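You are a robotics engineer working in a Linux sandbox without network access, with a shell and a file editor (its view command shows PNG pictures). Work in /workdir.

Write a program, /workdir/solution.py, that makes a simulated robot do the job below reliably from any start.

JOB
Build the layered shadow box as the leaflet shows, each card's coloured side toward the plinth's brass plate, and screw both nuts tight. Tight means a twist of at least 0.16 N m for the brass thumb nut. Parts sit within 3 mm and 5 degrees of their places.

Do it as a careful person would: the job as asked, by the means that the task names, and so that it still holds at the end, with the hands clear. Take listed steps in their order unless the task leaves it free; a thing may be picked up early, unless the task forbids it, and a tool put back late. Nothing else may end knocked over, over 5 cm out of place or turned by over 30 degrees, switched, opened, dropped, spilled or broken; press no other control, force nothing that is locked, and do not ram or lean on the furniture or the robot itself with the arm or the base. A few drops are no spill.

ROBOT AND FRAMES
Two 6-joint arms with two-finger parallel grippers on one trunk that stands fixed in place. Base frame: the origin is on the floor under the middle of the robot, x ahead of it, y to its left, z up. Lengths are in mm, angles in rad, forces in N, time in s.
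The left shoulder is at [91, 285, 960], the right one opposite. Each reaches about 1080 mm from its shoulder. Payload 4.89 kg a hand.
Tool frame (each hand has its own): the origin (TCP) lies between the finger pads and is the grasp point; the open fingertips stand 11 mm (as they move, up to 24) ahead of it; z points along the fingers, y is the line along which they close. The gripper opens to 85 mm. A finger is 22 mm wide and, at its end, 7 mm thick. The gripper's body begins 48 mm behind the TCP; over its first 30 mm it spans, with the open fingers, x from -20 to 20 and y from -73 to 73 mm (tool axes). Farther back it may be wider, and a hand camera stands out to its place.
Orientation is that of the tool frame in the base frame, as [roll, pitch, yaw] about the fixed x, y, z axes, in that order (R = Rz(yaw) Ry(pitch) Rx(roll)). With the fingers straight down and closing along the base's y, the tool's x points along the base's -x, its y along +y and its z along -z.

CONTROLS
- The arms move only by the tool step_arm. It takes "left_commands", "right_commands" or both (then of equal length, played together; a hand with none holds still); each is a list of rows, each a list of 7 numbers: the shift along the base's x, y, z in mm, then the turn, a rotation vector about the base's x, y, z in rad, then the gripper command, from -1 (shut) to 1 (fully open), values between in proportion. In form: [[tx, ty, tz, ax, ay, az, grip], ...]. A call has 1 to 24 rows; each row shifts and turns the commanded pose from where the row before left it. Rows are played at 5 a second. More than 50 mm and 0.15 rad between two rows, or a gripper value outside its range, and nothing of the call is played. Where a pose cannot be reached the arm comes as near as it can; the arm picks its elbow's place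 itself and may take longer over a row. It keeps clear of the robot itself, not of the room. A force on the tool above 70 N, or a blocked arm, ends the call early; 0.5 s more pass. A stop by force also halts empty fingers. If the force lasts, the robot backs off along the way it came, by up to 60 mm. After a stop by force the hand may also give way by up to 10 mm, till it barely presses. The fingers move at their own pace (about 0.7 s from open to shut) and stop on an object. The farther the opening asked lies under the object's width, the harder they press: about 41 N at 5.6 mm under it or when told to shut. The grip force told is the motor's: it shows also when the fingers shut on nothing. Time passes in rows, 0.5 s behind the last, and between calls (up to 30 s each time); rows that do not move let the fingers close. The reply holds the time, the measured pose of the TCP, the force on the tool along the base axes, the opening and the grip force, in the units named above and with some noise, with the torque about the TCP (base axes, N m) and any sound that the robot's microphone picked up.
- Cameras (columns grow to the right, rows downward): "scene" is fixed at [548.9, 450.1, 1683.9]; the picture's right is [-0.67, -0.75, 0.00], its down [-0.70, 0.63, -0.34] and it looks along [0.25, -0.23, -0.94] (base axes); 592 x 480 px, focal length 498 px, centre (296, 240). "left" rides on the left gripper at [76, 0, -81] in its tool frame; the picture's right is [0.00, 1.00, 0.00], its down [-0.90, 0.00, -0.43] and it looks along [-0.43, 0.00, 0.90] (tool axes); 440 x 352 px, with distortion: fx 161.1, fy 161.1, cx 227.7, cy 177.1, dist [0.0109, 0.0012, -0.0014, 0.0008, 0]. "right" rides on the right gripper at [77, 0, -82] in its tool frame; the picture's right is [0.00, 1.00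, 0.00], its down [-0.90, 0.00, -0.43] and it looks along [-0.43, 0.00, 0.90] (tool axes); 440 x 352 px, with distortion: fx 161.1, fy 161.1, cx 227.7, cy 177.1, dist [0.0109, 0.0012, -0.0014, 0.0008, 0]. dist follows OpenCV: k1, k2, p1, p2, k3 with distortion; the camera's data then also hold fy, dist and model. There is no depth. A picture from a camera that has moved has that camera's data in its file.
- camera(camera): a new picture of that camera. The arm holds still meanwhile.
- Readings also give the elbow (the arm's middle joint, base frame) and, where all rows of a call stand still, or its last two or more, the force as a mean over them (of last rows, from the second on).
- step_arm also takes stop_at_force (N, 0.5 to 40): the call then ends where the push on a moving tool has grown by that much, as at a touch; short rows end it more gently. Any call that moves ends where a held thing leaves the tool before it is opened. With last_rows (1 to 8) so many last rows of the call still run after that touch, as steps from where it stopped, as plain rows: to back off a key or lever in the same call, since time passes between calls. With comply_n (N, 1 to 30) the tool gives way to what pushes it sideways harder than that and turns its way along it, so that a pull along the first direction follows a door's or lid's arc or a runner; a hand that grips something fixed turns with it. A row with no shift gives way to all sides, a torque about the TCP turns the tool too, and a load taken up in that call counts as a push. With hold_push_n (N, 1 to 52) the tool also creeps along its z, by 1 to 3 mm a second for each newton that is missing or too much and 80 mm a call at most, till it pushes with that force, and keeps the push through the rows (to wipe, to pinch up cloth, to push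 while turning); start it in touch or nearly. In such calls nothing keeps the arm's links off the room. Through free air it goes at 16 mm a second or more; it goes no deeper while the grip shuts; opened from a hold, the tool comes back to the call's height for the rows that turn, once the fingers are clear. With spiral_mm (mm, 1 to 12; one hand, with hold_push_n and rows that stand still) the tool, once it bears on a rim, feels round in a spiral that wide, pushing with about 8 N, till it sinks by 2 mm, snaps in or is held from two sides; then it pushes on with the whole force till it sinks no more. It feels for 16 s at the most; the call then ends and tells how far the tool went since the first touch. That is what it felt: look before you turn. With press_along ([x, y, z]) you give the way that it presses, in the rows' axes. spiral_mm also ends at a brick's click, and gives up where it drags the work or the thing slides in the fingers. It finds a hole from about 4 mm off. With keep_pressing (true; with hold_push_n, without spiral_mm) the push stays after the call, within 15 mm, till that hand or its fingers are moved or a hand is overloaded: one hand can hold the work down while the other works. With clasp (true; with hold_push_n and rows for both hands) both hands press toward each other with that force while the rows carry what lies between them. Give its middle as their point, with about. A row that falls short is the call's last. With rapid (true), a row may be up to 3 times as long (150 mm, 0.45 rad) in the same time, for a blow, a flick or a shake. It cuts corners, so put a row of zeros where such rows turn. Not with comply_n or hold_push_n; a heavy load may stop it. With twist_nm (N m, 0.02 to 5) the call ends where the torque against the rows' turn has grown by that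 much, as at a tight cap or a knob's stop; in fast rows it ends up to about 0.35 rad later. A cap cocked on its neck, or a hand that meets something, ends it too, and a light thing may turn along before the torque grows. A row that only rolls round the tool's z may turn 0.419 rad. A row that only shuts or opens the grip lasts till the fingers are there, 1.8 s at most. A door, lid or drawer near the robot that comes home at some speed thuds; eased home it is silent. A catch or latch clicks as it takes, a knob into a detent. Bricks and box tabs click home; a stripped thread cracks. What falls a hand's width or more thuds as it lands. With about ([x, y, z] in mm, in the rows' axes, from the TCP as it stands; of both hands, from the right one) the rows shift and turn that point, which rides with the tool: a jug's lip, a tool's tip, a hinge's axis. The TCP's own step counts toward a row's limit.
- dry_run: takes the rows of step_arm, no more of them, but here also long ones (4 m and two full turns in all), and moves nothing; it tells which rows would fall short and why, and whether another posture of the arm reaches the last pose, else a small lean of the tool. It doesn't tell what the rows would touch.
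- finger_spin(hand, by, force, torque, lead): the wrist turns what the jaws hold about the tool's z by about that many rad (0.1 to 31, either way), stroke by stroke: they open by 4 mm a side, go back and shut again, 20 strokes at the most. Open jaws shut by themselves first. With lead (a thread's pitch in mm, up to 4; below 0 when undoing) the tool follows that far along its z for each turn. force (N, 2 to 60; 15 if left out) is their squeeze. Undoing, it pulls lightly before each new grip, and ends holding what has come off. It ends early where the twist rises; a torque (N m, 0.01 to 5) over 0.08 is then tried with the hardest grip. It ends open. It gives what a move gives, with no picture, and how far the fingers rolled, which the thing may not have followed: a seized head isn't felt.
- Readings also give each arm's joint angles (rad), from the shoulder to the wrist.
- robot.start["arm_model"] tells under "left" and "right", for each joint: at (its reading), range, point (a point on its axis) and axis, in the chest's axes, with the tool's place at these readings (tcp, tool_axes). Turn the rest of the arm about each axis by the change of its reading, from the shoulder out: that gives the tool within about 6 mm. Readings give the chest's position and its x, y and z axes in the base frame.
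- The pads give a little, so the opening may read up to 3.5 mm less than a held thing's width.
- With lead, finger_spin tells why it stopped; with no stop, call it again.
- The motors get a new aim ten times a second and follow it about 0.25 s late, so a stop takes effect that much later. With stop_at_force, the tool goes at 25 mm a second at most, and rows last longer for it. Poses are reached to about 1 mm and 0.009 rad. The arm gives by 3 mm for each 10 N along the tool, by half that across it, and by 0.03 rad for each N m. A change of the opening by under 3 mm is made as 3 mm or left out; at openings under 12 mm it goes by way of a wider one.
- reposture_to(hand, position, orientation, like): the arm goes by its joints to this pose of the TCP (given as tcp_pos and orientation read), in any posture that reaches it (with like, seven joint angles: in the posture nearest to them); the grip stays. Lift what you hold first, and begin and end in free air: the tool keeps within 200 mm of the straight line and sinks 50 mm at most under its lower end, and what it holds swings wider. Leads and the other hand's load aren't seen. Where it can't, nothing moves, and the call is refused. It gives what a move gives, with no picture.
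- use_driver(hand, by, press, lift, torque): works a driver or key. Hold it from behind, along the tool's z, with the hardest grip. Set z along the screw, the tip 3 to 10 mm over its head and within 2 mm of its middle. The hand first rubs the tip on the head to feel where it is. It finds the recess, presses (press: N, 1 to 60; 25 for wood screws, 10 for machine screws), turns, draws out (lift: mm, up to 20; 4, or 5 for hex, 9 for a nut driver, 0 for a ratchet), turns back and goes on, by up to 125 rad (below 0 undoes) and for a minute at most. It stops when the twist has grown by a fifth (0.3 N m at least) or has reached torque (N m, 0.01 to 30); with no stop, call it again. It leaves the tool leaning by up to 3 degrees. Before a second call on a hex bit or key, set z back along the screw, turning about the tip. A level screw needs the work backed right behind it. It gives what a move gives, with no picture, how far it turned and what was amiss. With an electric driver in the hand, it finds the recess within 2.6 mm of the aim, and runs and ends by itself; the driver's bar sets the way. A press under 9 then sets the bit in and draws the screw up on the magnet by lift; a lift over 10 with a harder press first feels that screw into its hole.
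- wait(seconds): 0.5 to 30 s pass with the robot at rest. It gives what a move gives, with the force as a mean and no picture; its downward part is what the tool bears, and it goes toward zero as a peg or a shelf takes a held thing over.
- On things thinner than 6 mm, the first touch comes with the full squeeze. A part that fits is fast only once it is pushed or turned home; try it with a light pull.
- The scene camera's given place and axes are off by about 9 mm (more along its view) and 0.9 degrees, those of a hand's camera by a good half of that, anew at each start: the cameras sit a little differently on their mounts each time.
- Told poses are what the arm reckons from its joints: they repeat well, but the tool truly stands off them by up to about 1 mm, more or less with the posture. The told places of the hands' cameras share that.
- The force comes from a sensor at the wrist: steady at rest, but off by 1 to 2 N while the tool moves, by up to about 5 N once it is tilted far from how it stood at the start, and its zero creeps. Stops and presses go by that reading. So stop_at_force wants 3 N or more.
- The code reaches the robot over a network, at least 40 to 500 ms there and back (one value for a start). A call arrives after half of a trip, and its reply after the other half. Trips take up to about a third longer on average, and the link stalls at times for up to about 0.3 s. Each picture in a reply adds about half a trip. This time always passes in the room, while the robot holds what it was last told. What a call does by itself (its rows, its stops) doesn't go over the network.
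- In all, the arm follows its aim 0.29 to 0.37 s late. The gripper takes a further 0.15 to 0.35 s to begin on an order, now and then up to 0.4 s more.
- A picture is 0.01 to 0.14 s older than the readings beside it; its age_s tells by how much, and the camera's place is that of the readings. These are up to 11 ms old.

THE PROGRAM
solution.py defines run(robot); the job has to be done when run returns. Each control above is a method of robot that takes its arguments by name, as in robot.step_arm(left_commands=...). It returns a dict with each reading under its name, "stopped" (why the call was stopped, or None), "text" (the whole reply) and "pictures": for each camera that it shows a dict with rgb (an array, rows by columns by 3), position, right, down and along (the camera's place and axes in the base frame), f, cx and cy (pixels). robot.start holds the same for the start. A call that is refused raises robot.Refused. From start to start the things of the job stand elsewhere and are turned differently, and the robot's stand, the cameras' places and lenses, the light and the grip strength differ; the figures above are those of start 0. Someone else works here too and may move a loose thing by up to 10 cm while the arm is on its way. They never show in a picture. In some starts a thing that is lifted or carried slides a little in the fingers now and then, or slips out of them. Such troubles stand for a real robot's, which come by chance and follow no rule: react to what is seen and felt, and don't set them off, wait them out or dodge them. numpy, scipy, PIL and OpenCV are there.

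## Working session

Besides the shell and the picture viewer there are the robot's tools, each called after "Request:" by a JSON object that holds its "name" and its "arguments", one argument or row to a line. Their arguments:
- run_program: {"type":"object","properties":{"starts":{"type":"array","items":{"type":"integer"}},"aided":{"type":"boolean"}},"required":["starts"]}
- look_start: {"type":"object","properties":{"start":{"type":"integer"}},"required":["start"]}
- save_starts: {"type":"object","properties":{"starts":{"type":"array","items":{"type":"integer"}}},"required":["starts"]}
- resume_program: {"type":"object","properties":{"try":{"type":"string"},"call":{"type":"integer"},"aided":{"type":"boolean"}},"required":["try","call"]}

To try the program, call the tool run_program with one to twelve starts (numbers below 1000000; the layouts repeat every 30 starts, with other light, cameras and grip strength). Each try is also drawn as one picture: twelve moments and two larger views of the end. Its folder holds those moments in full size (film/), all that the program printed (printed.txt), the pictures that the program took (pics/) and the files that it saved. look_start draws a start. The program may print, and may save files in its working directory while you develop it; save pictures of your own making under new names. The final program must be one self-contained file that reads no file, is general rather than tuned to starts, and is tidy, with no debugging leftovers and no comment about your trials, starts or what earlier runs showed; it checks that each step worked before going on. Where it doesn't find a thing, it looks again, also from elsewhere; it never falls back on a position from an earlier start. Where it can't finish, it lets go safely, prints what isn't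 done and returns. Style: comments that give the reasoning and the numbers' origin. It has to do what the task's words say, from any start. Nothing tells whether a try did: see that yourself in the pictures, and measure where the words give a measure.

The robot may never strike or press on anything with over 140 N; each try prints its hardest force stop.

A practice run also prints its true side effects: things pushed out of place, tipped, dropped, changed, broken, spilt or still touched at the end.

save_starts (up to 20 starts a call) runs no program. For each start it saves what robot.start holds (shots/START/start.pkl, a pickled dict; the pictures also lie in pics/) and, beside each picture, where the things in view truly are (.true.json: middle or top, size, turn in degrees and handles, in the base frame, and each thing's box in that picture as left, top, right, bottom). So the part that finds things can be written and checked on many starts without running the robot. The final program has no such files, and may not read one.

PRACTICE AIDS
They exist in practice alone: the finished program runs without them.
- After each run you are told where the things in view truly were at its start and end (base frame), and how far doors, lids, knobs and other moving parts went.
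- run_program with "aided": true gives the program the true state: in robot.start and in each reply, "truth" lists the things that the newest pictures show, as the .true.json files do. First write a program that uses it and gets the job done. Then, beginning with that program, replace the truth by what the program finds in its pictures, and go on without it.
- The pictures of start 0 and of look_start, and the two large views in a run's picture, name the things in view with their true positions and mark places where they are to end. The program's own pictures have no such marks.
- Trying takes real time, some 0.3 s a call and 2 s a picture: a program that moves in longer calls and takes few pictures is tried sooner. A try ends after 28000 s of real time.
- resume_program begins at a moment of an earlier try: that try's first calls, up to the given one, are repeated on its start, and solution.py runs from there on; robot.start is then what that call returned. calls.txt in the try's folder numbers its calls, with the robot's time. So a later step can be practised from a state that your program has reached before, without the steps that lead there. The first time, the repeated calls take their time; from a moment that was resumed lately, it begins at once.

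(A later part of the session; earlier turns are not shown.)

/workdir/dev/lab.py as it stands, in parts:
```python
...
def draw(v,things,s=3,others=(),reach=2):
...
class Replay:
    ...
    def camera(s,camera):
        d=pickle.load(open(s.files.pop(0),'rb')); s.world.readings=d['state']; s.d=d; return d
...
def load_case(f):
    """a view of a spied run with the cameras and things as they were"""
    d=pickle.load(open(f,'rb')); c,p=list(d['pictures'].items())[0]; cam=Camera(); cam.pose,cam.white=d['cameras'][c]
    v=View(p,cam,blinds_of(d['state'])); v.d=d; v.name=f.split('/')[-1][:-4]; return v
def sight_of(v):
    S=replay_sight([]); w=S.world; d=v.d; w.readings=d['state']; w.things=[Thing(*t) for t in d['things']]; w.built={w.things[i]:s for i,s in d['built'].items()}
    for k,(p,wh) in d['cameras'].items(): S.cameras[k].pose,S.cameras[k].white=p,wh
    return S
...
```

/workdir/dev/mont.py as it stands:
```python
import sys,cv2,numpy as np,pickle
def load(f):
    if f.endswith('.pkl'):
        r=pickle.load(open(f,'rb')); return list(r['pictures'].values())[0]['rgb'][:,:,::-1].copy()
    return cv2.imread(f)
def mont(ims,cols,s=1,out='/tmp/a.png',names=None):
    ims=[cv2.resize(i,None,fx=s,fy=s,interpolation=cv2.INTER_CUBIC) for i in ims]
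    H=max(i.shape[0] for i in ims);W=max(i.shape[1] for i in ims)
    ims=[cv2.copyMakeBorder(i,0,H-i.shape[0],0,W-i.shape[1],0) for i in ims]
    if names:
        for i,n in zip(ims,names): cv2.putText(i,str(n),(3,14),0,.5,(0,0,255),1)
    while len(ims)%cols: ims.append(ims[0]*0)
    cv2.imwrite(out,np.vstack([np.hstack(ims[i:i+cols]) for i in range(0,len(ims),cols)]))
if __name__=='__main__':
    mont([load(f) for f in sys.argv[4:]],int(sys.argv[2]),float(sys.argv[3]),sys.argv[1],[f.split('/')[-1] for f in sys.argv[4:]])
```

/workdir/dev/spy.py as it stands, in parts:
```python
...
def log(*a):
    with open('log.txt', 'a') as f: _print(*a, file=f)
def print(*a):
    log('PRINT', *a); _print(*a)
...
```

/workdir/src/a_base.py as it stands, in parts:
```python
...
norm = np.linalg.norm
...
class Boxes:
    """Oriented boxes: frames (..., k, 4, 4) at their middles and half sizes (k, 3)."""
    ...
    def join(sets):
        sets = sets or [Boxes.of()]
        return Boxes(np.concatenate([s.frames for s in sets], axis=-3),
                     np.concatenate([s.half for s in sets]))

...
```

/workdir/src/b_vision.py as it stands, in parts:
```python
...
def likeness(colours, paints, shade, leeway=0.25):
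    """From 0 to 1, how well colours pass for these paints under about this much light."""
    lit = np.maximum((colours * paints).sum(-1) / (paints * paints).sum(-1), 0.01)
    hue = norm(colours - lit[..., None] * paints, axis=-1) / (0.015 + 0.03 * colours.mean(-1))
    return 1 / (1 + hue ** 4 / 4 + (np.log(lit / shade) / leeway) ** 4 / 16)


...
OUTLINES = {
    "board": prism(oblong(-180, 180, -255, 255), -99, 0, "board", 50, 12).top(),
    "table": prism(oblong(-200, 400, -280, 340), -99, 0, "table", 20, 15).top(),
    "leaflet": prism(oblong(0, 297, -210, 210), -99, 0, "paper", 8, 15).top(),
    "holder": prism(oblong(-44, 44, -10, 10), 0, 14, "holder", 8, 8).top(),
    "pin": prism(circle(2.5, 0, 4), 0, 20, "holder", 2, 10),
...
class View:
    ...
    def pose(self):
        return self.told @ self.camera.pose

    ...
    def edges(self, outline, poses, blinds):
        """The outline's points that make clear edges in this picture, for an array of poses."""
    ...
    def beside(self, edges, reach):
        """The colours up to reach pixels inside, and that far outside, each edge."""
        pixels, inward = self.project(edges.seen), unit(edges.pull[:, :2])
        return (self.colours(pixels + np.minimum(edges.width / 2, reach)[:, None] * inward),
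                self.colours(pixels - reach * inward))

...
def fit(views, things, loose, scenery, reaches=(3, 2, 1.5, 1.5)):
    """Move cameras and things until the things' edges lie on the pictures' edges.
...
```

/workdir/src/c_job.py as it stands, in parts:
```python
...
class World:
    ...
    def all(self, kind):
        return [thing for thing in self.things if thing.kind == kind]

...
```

```bash
cd /workdir; cat > dev/lg.sh <<'E'
#!/bin/bash
# dev/lg.sh RUN 'sed range' [width]
grep -v "has_rival False" runs/$1/log.txt | sed -E 's/ +/ /g; s/stopped: stopped in row/stop/; s/\(left hand\): the force on the tool changed by as much as was asked; the c/force/; s/ \([0-9]+s\)$//; s/height_over_seat/seat/' | cut -c1-${3:-150} | sed -n "$2"
E
chmod +x dev/lg.sh; dev/lg.sh 015_start98 6,42p; echo; dev/lg.sh 015_start111 6,40p
```

```text
t=26 #5 match True wall [723.1 122.3 799.5] yaw -2.9 tilt 0.0 | err [ 4.1 -0.7 0.5] yaw 180.0 tilt 0 sup 0.52
t=26 #5 match True wall [660.1 122.2 799.5] yaw -0.0 tilt 0.0 | err [ 1.1 -0.8 0.5] yaw 0.0 tilt 0 sup 0.64
t=26 #5 match True nut [601.7 395.2 749.6] yaw -131.7 tilt 38.0 | err [ 0.7 -0.8 -0.4] yaw 165.0 tilt 43 sup 0.90 [273.07, 0.84, 300.27, 0.9, 38.03]
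t=62 #7 match True nut [601.6 396.6 749.6] yaw -136.6 tilt 36.2 | err [ 0.6 0.6 -0.4] yaw 165.0 tilt 43 sup 0.91 [584.38, 0.82, 734.81, 0.91, 36.22]
t=62 #7 match True nut [754. 538.2 756.5] yaw 0.2 tilt 0.0 | err [1. 0.2 0.5] yaw 154.0 tilt 0 sup 0.83 [112.47, 0.82, 108.53, 0.83, 29.37]
t=73 #9 match True nut [754.8 537.5 756.5] yaw 0.3 tilt 0.0 | err [ 1.8 -0.5 0.5] yaw 154.0 tilt 0 sup 0.92 [607.63, 0.91, 611.02, 0.92, 3.03]
t=80 #10 confirm True wall [659.2 122.1 799.5] yaw -0.1 tilt 0.0 | err [ 0.2 -0.9 0.5] yaw 0.0 tilt 0 sup 0.86
t=96 #11 check_load wall [856.5 371.6 958.1] yaw -89.9 tilt 0.1 | err [ 0.5 -0.4 1.1] yaw -90.0 tilt 1 sup 0.44
t=112 #12 seat 0.2 wall [856.1 371.5 819.5] yaw -90.1 tilt 0.0 | err [ 1.1 -0.5 0.5] yaw -90.0 tilt 0 sup 0.38
t=117 #13 confirm False wall [723.7 121.9 799.5] yaw -2.9 tilt 0.0 | err [ 4.7 -1.1 0.5] yaw 180.0 tilt 0 sup 0.26
PRINT Trying again, because the wall is not where it was.
t=125 #15 find_again wall [723.5 121.9 799.5] yaw -2.8 tilt 0.0 | err [ 4.5 -1.1 0.5] yaw 180.0 tilt 0 sup 0.36
t=128 #16 confirm True wall [723.5 121.9 799.5] yaw -2.8 tilt 0.0 | err [ 4.5 -1.1 0.5] yaw 180.0 tilt 0 sup 0.31
t=144 #17 check_load wall [855.9 238.2 944.3] yaw 89.9 tilt 0.2 | err [ 0.9 -0.8 -11.7] yaw -90.0 tilt 1 sup 0.40
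t=146 #18 check_load wall [856.2 237. 956.5] yaw 89.9 tilt 0.2 | err [ 1.2 -1. -11.5] yaw -90.0 tilt 1 sup 0.36
 t=153.8 stop 8 force tcp [854.6 237.8 986.3]
 t=174.4 stop 3 (left hand): it sank and bears again, or is held from two sides; the comm tcp [850.2 236.8 915.9]
t=174 #18 feel_for_rod wall [848.3 237.9 858.8] yaw 89.7 tilt 2.8 | err [ -6.7 -0.1 -109.2] yaw -90.0 tilt 1 sup 0.00
 t=175.7 stop 3 force tcp [850.1 236.8 915.9]
 t=182.2 stop 3 (left hand): it sank and bears again, or is held from two sides; the comm tcp [849.4 241.8 909.9]
t=182 #18 feel_for_rod wall [848. 242.8 852.8] yaw 89.7 tilt 2.3 | err [ -7. 4.8 -115.2] yaw -90.0 tilt 1 sup 0.00
 t=183.5 stop 3 force tcp [849.3 241.9 909.9]
 t=192.6 stop 3 (left hand): it sank and bears again, or is held from two sides; the comm tcp [844.9 240.9 877.1]
t=193 #18 feel_for_rod wall [844.1 241.6 819.9] yaw 89.4 tilt 1.7 | err [ -10.9 -130.4 0.9] yaw -90.0 tilt 0 sup 0.00
t=197 #19 seat 4.5 wall [854.9 237.1 819.5] yaw 89.3 tilt 0.0 | err [10.9 -0.9 0.5] yaw -87.0 tilt 0 sup 0.29
 t=204.5 stop 22 (left hand): the force on the tool changed by as much as was asked; the tcp [832.8 234.1 895. ]
t=206 #19 press_home 1.0 wall [854.9 237.1 819.5] yaw 89.3 tilt 0.0 | err [10.9 -0.9 0.5] yaw -87.0 tilt 0 sup 0.00
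t=214 #20 watch sup 0.60
t=220 #21 confirm True yellow card [791.4 486.8 799. ] yaw -90.0 tilt 0.2 | err [ 1.4 -0.2 -0. ] yaw -90.0 tilt 0 sup 0.38
t=235 #23 has_rival True plinth [860.3 305.3 819.5] yaw -90.0 tilt 0.0 | err [-2.7 21.3 -0.5] yaw -97.0 tilt 0 sup 0.39
 t=240.8 stop 8 (left hand): the held thing left the tool; the commanded pose is now the tcp [806.5 309.7 899. ]
t=241 #24 find_again raised plinth [860.3 305.3 819.5] yaw -90.0 tilt 0.0 | err [-2.7 21.3 -0.5] yaw -97.0 tilt 0 sup 0.39
t=241 #24 check_load raised yellow card [845.2 288.9 869.4] yaw -40.8 tilt 57.7 | err [-14.8 -10.1 -25.6] yaw -92.0 tilt 66 sup 0.39
PRINT Trying again, because the yellow card slipped out of the fingers.
t=254 #26 match True yellow card [749. 368.7 869.8] yaw -60.4 tilt 19.9 | err [-114. 48.7 -13.2] yaw -56.0 tilt 104 sup 0.39
t=265 #28 match True yellow card [729.9 363.7 873.5] yaw -55.0 tilt 49.5 | err [-133.1 43.7 -9.5] yaw -56.0 tilt 104 sup 0.38
t=265 #28 find_again yellow card [729.9 363.7 873.5] yaw -55.0 tilt 49.5 | err [-133.1 43.7 -9.5] yaw -56.0 tilt 104 sup 0.38

t=24 #5 match True wall [657.6 74.3 799.5] yaw 0.1 tilt 0.0 | err [-1.4 1.3 0.5] yaw 0.0 tilt 0 sup 0.63
t=24 #5 match True wall [719.9 75.3 799.5] yaw -2.1 tilt 0.0 | err [0.9 2.3 0.5] yaw 180.0 tilt 0 sup 0.57
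t=24 #5 match True nut [689.9 378.6 756.5] yaw -1.1 tilt 0.0 | err [-0.1 0.6 0.5] yaw -4.0 tilt 0 sup 0.90 [920.99, 0.9, 862.22, 0.9, 11.81]
t=60 #7 match True nut [689.9 378.4 756.5] yaw 0.4 tilt 0.0 | err [-0.1 0.4 0.5] yaw -4.0 tilt 0 sup 0.93 [662.37, 0.93, 662.36, 0.93, 1.34]
t=60 #7 match False nut [931.4 394.4 770.5] yaw -0.1 tilt 0.0 | err [-25.6 -16.6 14.5] yaw 178.0 tilt 0 sup 0.00 [0.0, 0.0, 0.0, 0.0, 38.31]
t=60 #7 match False nut [918.7 380.7 851.5] yaw 0.0 tilt 0.0 | err [-38.3 -30.3 95.5] yaw 178.0 tilt 0 sup 0.00 [0.0, 0.0, 0.0, 0.0, 40.0]
t=67 #8 match False nut [938. 392.8 770.5] yaw 0.9 tilt 0.0 | err [-19. -18.2 14.5] yaw 178.0 tilt 0 sup 0.00 [0.0, 0.0, 0.0, 0.0, 44.69]
t=67 #8 match False nut [918. 379.9 851.5] yaw 0.2 tilt 0.0 | err [-39. -31.1 95.5] yaw 178.0 tilt 0 sup 0.00 [0.0, 0.0, 0.0, 0.0, 47.32]
t=74 #9 match False nut [930.4 394.7 770.5] yaw -0.3 tilt 0.0 | err [-26.6 -16.3 14.5] yaw 178.0 tilt 0 sup 0.00 [0.0, 0.0, 0.0, 0.0, 45.28]
t=74 #9 match False nut [930.8 394. 770.5] yaw 0.4 tilt 0.0 | err [-26.2 -17. 14.5] yaw 178.0 tilt 0 sup 0.00 [0.0, 0.0, 0.0, 0.0, 40.05]
t=81 #10 match False nut [931.1 391.4 770.5] yaw -2.0 tilt 0.0 | err [-25.9 -19.6 14.5] yaw 178.0 tilt 0 sup 0.00 [0.0, 0.0, 0.0, 0.0, 61.87]
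t=86 #11 match False nut [883.9 410.5 758.6] yaw -133.0 tilt 36.9 | err [-73.1 -0.5 2.6] yaw 178.0 tilt 0 sup 0.00 [-283.4, 0.0, -118.18, 0.0, 36.86]
t=86 #11 match False nut [942.4 380. 756.5] yaw 0.0 tilt 0.0 | err [-14.6 -31. 0.5] yaw 178.0 tilt 0 sup 0.00 [0.0, 0.0, 0.0, 0.0, 40.0]
t=95 #12 match True nut [953.8 401.5 758.5] yaw 47.7 tilt 31.3 | err [-3.2 -9.5 2.5] yaw 178.0 tilt 0 sup 0.65 [18.47, 0.59, 39.98, 0.65, 31.25]
t=106 #14 match True nut [957.6 410.6 756.5] yaw 0.0 tilt 0.0 | err [ 0.6 -0.4 0.5] yaw 178.0 tilt 0 sup 0.85 [523.11, 0.86, 521.19, 0.85, 0.19]
t=121 #15 confirm True wall [658.3 73.3 799.5] yaw -0.0 tilt 0.0 | err [-0.7 0.3 0.5] yaw 0.0 tilt 0 sup 0.87
t=136 #16 check_load wall [855.5 322.6 957.3] yaw -90.0 tilt 0.2 | err [0.5 0.6 0.3] yaw -90.0 tilt 0 sup 0.38
t=149 #17 seat 0.2 wall [855.5 322.9 819.5] yaw -90.1 tilt 0.0 | err [0.5 0.9 0.5] yaw -90.0 tilt 0 sup 0.33
t=155 #18 confirm True wall [723.7 72.9 799.5] yaw -2.7 tilt 0.0 | err [ 4.7 -0.1 0.5] yaw 180.0 tilt 0 sup 0.36
t=170 #19 check_load wall [855.8 188.9 949. ] yaw 89.6 tilt 0.2 | err [ 0.8 -0.1 -9. ] yaw -90.0 tilt 0 sup 0.38
t=171 #20 check_load wall [855.3 188.8 956.9] yaw 90.1 tilt 0.3 | err [ 1.3 -0.2 -9.1] yaw -90.0 tilt 0 sup 0.40
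 t=177.0 stop 8 force tcp [855. 188. 985.2]
t=194 #20 feel_for_rod wall [855.8 188.1 931.9] yaw 89.3 tilt 0.2 | err [ 1.8 -0.9 -34.1] yaw -90.0 tilt 0 sup 0.00
 t=195.5 stop 3 force tcp [854.7 187.7 985. ]
t=213 #20 feel_for_rod wall [855.9 187.6 931.6] yaw 89.3 tilt 0.2 | err [ 1.9 -1.4 -34.4] yaw -90.0 tilt 0 sup 0.00
 t=213.9 stop 3 force tcp [855.2 187.2 984.7]
 t=226.7 stop 3 (left hand): it sank and bears again, or is held from two sides; the comm tcp [852.9 183.7 968.6]
t=227 #20 feel_for_rod wall [853.6 182.6 915.5] yaw 89.2 tilt 1.4 | err [ -0.4 -6.4 -50.5] yaw -90.0 tilt 0 sup 0.00
 t=227.9 stop 3 force tcp [852.8 183.6 968.6]
t=238 #20 feel_for_rod wall [854.4 181.9 840.1] yaw 89.2 tilt 1.5 | err [ 0.4 -7.1 -125.9] yaw -90.0 tilt 0 sup 0.00
PRINT Trying again, because the wall does not slide down its rod.
t=241 #21 check_load wall [856.2 189.4 956.8] yaw 90.0 tilt 0.2 | err [ 0.2 0.4 -10.2] yaw -90.0 tilt 2 sup 0.36
 t=248.2 stop 8 force tcp [852.4 188.7 984.5]
 t=269.4 stop 3 (left hand): it sank and bears again, or is held from two sides; the comm tcp [849.2 189.8 913.7]
t=269 #21 feel_for_rod wall [851. 189.8 860.1] yaw 89.6 tilt 0.5 | err [ -5. 0.8 -106.9] yaw -90.0 tilt 2 sup 0.00
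```

```bash
cd /workdir; dev/lg.sh 015_start108 '/confirm True roof/,$p' 165; dev/lg.sh 015_start97 '/confirm/,$p' 165; cat > /tmp/v.py <<'E'
exec(open('/workdir/dev/lab.py').read())
ims=[]
for a in sys.argv[1:]:
    run,n=a.split(':'); f=glob.glob(f'/workdir/runs/{run}/{int(n):03d}_*.pkl')[0]; v=load_case(f); S=sight_of(v); w=S.world
    ims.append(draw(v,[t for t in w.things if t.kind in('plinth','wall','roof','card')],1.5,[t for t in w.things if t.kind not in('plinth','wall','roof','card')]))
while len(ims)%2: ims.append(0*ims[0])
cv2.imwrite('/tmp/v.png',np.vstack([np.hstack(ims[i:i+2]) for i in range(0,len(ims),2)]))
E
python /tmp/v.py 015_start93:53 015_start111:18 015_start111:16 015_start111:17
```

```text
t=470 #56 confirm True roof [694.2 255. 768. ] yaw 90.1 tilt 0.0 | err [0.2 0. 0. ] yaw -90.0 tilt 0 sup 0.85
t=490 #57 check_load roof [862.8 253.4 925.1] yaw -91.5 tilt 0.4 | err [-0.2 1.4 1.1] yaw 88.0 tilt 0 sup 0.31
t=504 #58 seat 1.0 roof [863.2 256.4 889. ] yaw -91.6 tilt 0.0 | err [-0.8 1.4 0. ] yaw 88.0 tilt 0 sup 0.19
t=509 #59 confirm True nut [677.5 480.3 756.5] yaw 3.9 tilt 0.0 | err [-0.5 0.3 0.5] yaw -142.0 tilt 0 sup 0.93
t=532 #61 find_again nut [669. 253.7 756.5] yaw -0.8 tilt 0.0 | err [-0. -0.3 0.5] yaw -24.0 tilt 0 sup 0.72 [425.94, 0.73, 420.98, 0.72, 2.94]
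t=532 #61 stage_nut nut [669. 253.7 756.5] yaw -0.8 tilt 0.0 | err [-0. -0.3 0.5] yaw -24.0 tilt 0 sup 0.00
t=536 #62 confirm True nut [668.7 253.7 756.5] yaw -0.8 tilt 0.0 | err [-0.3 -0.3 0.5] yaw -24.0 tilt 0 sup 0.92
t=549 #63 check_load nut [861.2 184.7 906.1] yaw -0.2 tilt 2.4 | err [0.2 0.7 0.1] yaw -23.0 tilt 1 sup 0.88
t=551 #64 check_load nut [862.3 185.8 906.6] yaw 0.4 tilt 0.4 | err [ 0.3 -0.2 -0.4] yaw -23.0 tilt 3 sup 0.88
 t=559.3 stop 12 (left hand): the force on the tool changed by as much as was asked; the tcp [860.8 187.1 916.7]
 t=567.2 stop 3 (left hand): it sank and bears again, or is held from two sides; the comm tcp [860.6 184.1 911.3]
t=567 #64 feel_for_rod nut [861.5 182.8 890.6] yaw -0.2 tilt 0.5 | err [ -0.5 -3.2 -16.4] yaw -23.0 tilt 3 sup 0.00
t=730 #64 spin ('o the torque asked for', 6.1) sup 0.00
t=738 #66 seat -1.1 nut [860.7 182.9 885.5] yaw 1.9 tilt 0.0 | err [-0.3 0.9 0.5] yaw -46.0 tilt 0 sup 0.86
t=747 #67 confirm True nut [624.8 523.4 752. ] yaw -74.4 tilt 90.2 | err [-1.2 -0.6 0. ] yaw 1.0 tilt 90 sup 0.89
t=771 #69 find_again nut [670.4 254. 761. ] yaw -179.8 tilt 89.9 | err [-0.6 -0. 0. ] yaw 90.0 tilt 90 sup 0.87 [227.07, 0.69, 443.0, 0.87, 89.91]
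t=771 #69 stage_nut nut [670.4 254. 761. ] yaw -179.8 tilt 89.9 | err [-0.6 -0. 0. ] yaw 90.0 tilt 90 sup 0.00
t=777 #70 confirm True nut [670.4 254. 761. ] yaw -179.8 tilt 89.9 | err [-0.6 -0. 0. ] yaw 90.0 tilt 90 sup 0.00
t=800 #72 find_again nut [667.9 253.8 756.5] yaw -0.7 tilt 0.0 | err [-0.1 0.8 0.5] yaw -70.0 tilt 0 sup 0.64 [240.93, 0.64, 242.09, 0.64, 3.41]
t=800 #72 stage_nut nut [667.9 253.8 756.5] yaw -0.7 tilt 0.0 | err [-0.1 0.8 0.5] yaw -70.0 tilt 0 sup 0.00
t=806 #73 confirm True nut [668.4 253.3 756.5] yaw -0.2 tilt 0.0 | err [0.4 0.3 0.5] yaw -70.0 tilt 0 sup 0.95
t=816 #74 has_rival True plinth [860.5 252.6 819.5] yaw -89.8 tilt 0.0 | err [-0.5 0.6 -0.5] yaw -90.0 tilt 0 sup 0.52
t=825 #76 find_again plinth [860. 252.7 819.5] yaw -90.0 tilt 0.0 | err [-1. 0.7 -0.5] yaw -90.0 tilt 0 sup 0.44
t=825 #76 check_load nut [757.6 189.5 809.4] yaw -102.4 tilt 56.5 | err [0.6 0.5 0.4] yaw 166.0 tilt 57 sup 0.44
t=832 #77 has_rival True plinth [860.5 252.3 819.5] yaw -89.8 tilt 0.0 | err [-0.5 0.3 -0.5] yaw -90.0 tilt 0 sup 0.53
t=841 #79 find_again plinth [860.4 252.5 819.5] yaw -90.0 tilt 0.0 | err [-0.6 0.5 -0.5] yaw -90.0 tilt 0 sup 0.44
t=841 #79 check_load nut [757.6 188.1 809.9] yaw -102.4 tilt 56.7 | err [-0.4 1.1 -0.1] yaw 166.0 tilt 57 sup 0.44
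t=848 #80 has_rival True plinth [860.4 252.6 819.5] yaw -89.8 tilt 0.0 | err [-0.6 0.6 -0.5] yaw -90.0 tilt 0 sup 0.52
t=857 #82 find_again plinth [860.4 252.4 819.5] yaw -90.0 tilt 0.0 | err [-0.6 0.4 -0.5] yaw -90.0 tilt 0 sup 0.43
t=857 #82 check_load nut [758.1 189.2 809.3] yaw -102.4 tilt 56.7 | err [0.1 1.2 0.3] yaw 165.0 tilt 57 sup 0.43
t=863 #83 check_load nut [860.4 320.6 906.2] yaw -0.2 tilt 2.1 | err [ 0.4 0.6 -0.8] yaw -72.0 tilt 1 sup 0.90
PRINT Trying again, because the nut does not come to rest over its place.
t=866 #84 check_load nut [860.5 321.8 906.3] yaw 0.2 tilt 1.0 | err [ 0.5 -0.2 -0.7] yaw -72.0 tilt 3 sup 0.89
 t=874.5 stop 12 (left hand): the force on the tool changed by as much as was asked; the tcp [859.6 323.9 918.2]
 t=878.1 stop 3 (left hand): it sank and bears again, or is held from two sides; the comm tcp [860.8 323.4 911.8]
t=878 #84 feel_for_rod nut [861. 322.3 890.7] yaw -0.3 tilt 0.5 | err [ 1. 0.3 -16.3] yaw -72.0 tilt 3 sup 0.00
 t=879.5 stop 3 force tcp [860.8 323.4 911.8]
t=1040 #84 spin ('o the torque asked for', 6.0) sup 0.00
t=1046 #86 has_rival True plinth [860.5 254.3 819.5] yaw -88.9 tilt 0.0 | err [-0.5 1.3 -0.5] yaw -89.0 tilt 0 sup 0.47
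t=1053 #88 find_again plinth [861.1 253.9 819.5] yaw -88.8 tilt 0.0 | err [ 0.1 0.9 -0.5] yaw -89.0 tilt 0 sup 0.51
t=1060 #90 seat -0.7 nut [859.6 323.9 885.5] yaw 1.0 tilt 0.0 | err [-0.4 0.9 0.5] yaw -94.0 tilt 0 sup 0.89
PRINT The shadow box is built and both nuts are tight.
t=96 #12 confirm True wall [659.3 72.6 799.5] yaw -0.0 tilt 0.0 | err [ 0.3 -0.4 0.5] yaw 0.0 tilt 0 sup 0.88
t=112 #13 check_load wall [856.5 320.6 956.8] yaw -90.2 tilt 0.2 | err [0.5 0.6 0.8] yaw -90.0 tilt 0 sup 0.42
 t=119.3 stop 6 force tcp [856.1 321.6 986.3]
 t=124.2 stop 3 (left hand): it sank and bears again, or is held from two sides; the comm tcp [855.5 320. 969.9]
t=124 #13 feel_for_rod wall [856.1 320.7 925.7] yaw -90.2 tilt 1.2 | err [ 0.1 0.7 -30.3] yaw -90.0 tilt 0 sup 0.00
 t=125.5 stop 3 force tcp [855.4 320. 969.4]
t=138 #13 feel_for_rod wall [856. 321.7 846. ] yaw -90.2 tilt 1.2 | err [ 0. 1.7 -110. ] yaw -90.0 tilt 0 sup 0.00
 t=140.3 stop 7 force tcp [855.8 320.9 871.9]
t=144 #14 seat 0.0 wall [857. 321.9 819.5] yaw -90.5 tilt 0.0 | err [ 1. -0.1 0.5] yaw -91.0 tilt 0 sup 0.42
t=149 #15 confirm True wall [724.5 71.5 799.5] yaw -2.1 tilt 0.0 | err [ 5.5 -1.5 0.5] yaw 180.0 tilt 0 sup 0.40
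 t=162.4 stop 5 (left hand): the held thing left the tool; the commanded pose is now the tcp [726.5 72.6 965.8]
PRINT Trying again, because the wall slipped out of the fingers.
t=169 #17 match True wall [758.4 60. 809.8] yaw 3.1 tilt 83.1 | err [0.4 6. 6.8] yaw -171.0 tilt 45 sup 0.67
t=179 #19 match True wall [757.6 58. 808.1] yaw 4.5 tilt 79.4 | err [-0.4 4. 5.1] yaw -171.0 tilt 45 sup 0.66
t=179 #19 find_again wall [757.6 58. 808.1] yaw 4.5 tilt 79.4 | err [-0.4 4. 5.1] yaw -171.0 tilt 45 sup 0.66
PRINT Stopped, because the wall cannot be reached. Not fitted: wall, yellow card, pink card, purple card, blue card, green card, black card, clear pane, roof, nut, n
```

View /tmp/v.png

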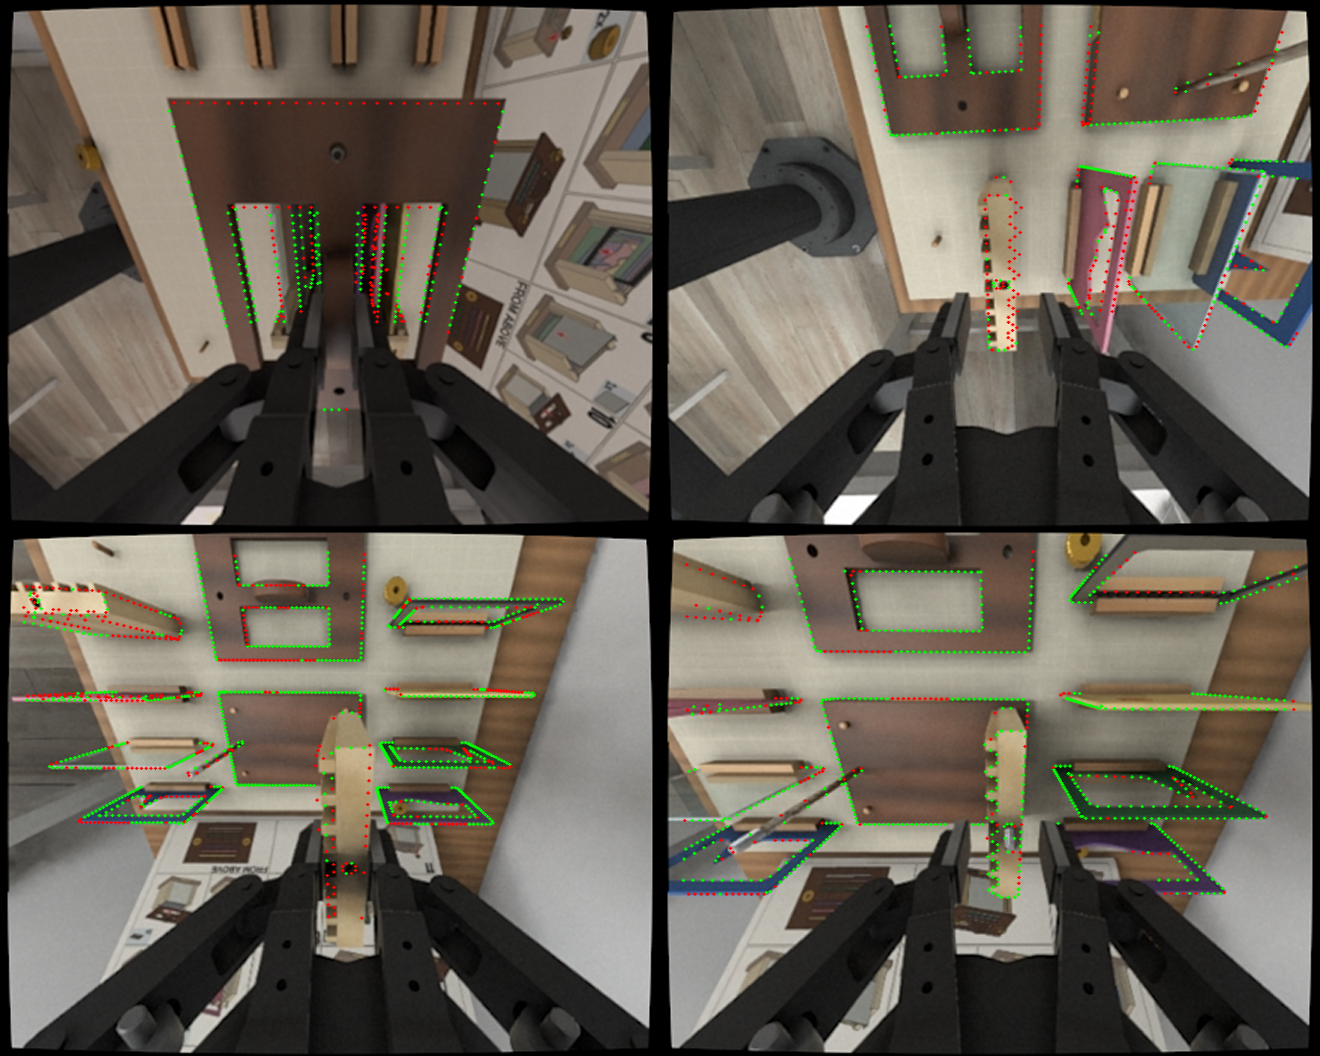

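```bash
cd /workdir; cat > /tmp/w1.py <<'E'
exec(open('/workdir/dev/lab.py').read())
for a in ('015_start111:15','015_start111:16','015_start111:17','015_start91:12','015_start98:12','015_start108:58','015_start108:57'):
    run,n=a.split(':'); f=glob.glob(f'/workdir/runs/{run}/{int(n):03d}_*.pkl')[0]; v=load_case(f); S=sight_of(v); w=S.world
    kind='roof' if '108' in a else 'wall'
    t=min(w.all(kind),key=lambda t:norm(t.place-w.left.pose[:3,3]+100*Z)); fit([v],[t],{(t,):(1,1,2,.5,.5,.5)},w.things)
    e=v.edges(OUTLINES[kind],t.pose[None],Boxes.join([o.boxes for o in w.things if o is not t])); i,o=v.beside(e,2); m=likeness(i,e.paint,e.shade); ed=np.clip(norm(i-o,axis=1)/.15,0,1)
    for nm,k in(('top',e.shade>.9),('side',e.shade<.9)):
        if k.any(): print(a,nm,k.sum(),'col',np.median(i[k],0),'lit',np.percentile((i[k]*e.paint[k]).sum(1)/(e.paint[k]**2).sum(1),[10,50,90]),'match %.2f edge %.2f'%(m[k].mean(),ed[k].mean()),'white',v.camera.white, 'p90',np.percentile(v.smooth[...,1],90).round(2))
E
python /tmp/w1.py
```

```text
015_start111:15 top 76 col [0.83 0.75 0.64] lit [0.77 0.88 0.96] match 0.90 edge 0.96 white [0.77 0.75 0.68] p90 0.61
015_start111:15 side 3 col [0.93 0.86 0.76] lit [0.94 1.   1.01] match 0.53 edge 0.80 white [0.77 0.75 0.68] p90 0.61
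015_start111:16 top 52 col [0.77 0.7  0.58] lit [0.26 0.81 1.05] match 0.61 edge 0.96 white [0.77 0.75 0.68] p90 0.7
015_start111:16 side 8 col [0.8  0.72 0.6 ] lit [0.77 0.84 0.88] match 0.74 edge 0.97 white [0.77 0.75 0.68] p90 0.7
015_start111:17 top 72 col [0.88 0.79 0.66] lit [0.5  0.92 1.04] match 0.74 edge 0.98 white [0.77 0.75 0.68] p90 0.67
015_start111:17 side 3 col [0.74 0.67 0.58] lit [0.71 0.78 0.81] match 0.89 edge 1.00 white [0.77 0.75 0.68] p90 0.67
015_start91:12 top 72 col [0.89 0.8  0.67] lit [0.49 0.93 1.06] match 0.76 edge 0.99 white [0.75 0.7  0.61] p90 0.63
015_start91:12 side 3 col [0.71 0.65 0.57] lit [0.69 0.76 0.76] match 0.91 edge 1.00 white [0.75 0.7  0.61] p90 0.63
015_start98:12 top 72 col [1.04 0.94 0.78] lit [0.66 1.1  1.25] match 0.82 edge 0.99 white [0.63 0.61 0.55] p90 0.62
015_start98:12 side 3 col [0.86 0.77 0.67] lit [0.89 0.91 0.94] match 0.67 edge 1.00 white [0.63 0.61 0.55] p90 0.62
015_start108:58 top 190 col [0.43 0.34 0.31] lit [0.67 0.85 1.42] match 0.56 edge 0.99 white [0.62 0.58 0.52] p90 0.6
015_start108:58 side 6 col [0.12 0.1  0.08] lit [0.2  0.25 0.33] match 0.14 edge 0.44 white [0.62 0.58 0.52] p90 0.6
015_start108:57 top 135 col [0.42 0.33 0.29] lit [0.57 0.83 1.4 ] match 0.63 edge 1.00 white [0.62 0.58 0.52] p90 0.61
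015_start108:57 side 22 col [0.26 0.2  0.16] lit [0.41 0.51 0.56] match 0.72 edge 1.00 white [0.62 0.58 0.52] p90 0.61
```

```bash
cd /workdir && wc -l src/*.py && ls dev runs
```

```text
   434 src/a_base.py
   533 src/b_sight.py
   446 src/b_vision.py
   628 src/c_job.py
  2041 total
dev:
build.sh
ex1.py
ex2.py
ex3.py
ex4.py
ex5.py
ex6.py
exlib.py
geo.py
lab.py
lg.sh
meas.py
mock.py
mockall.sh
mont.py
only_survey.py
par.sh
r1.py
smoke.py
spy.py
stub_sight.py

runs:
003_start1
004_start0
005_start0
006_start0
007_start0
008_start0
009_start18
010_start0
010_start3
011_start31
011_start37
011_start38
011_start39
011_start43
011_start47
011_start48
011_start49
011_start51
011_start54
011_start57
011_start58
012_start61
012_start62
012_start66
013_start61
013_start63
013_start69
013_start78
014_start108
014_start111
014_start91
014_start93
014_start96
014_start97
014_start98
014_start99
015_start108
015_start111
015_start91
015_start93
015_start97
015_start98
```

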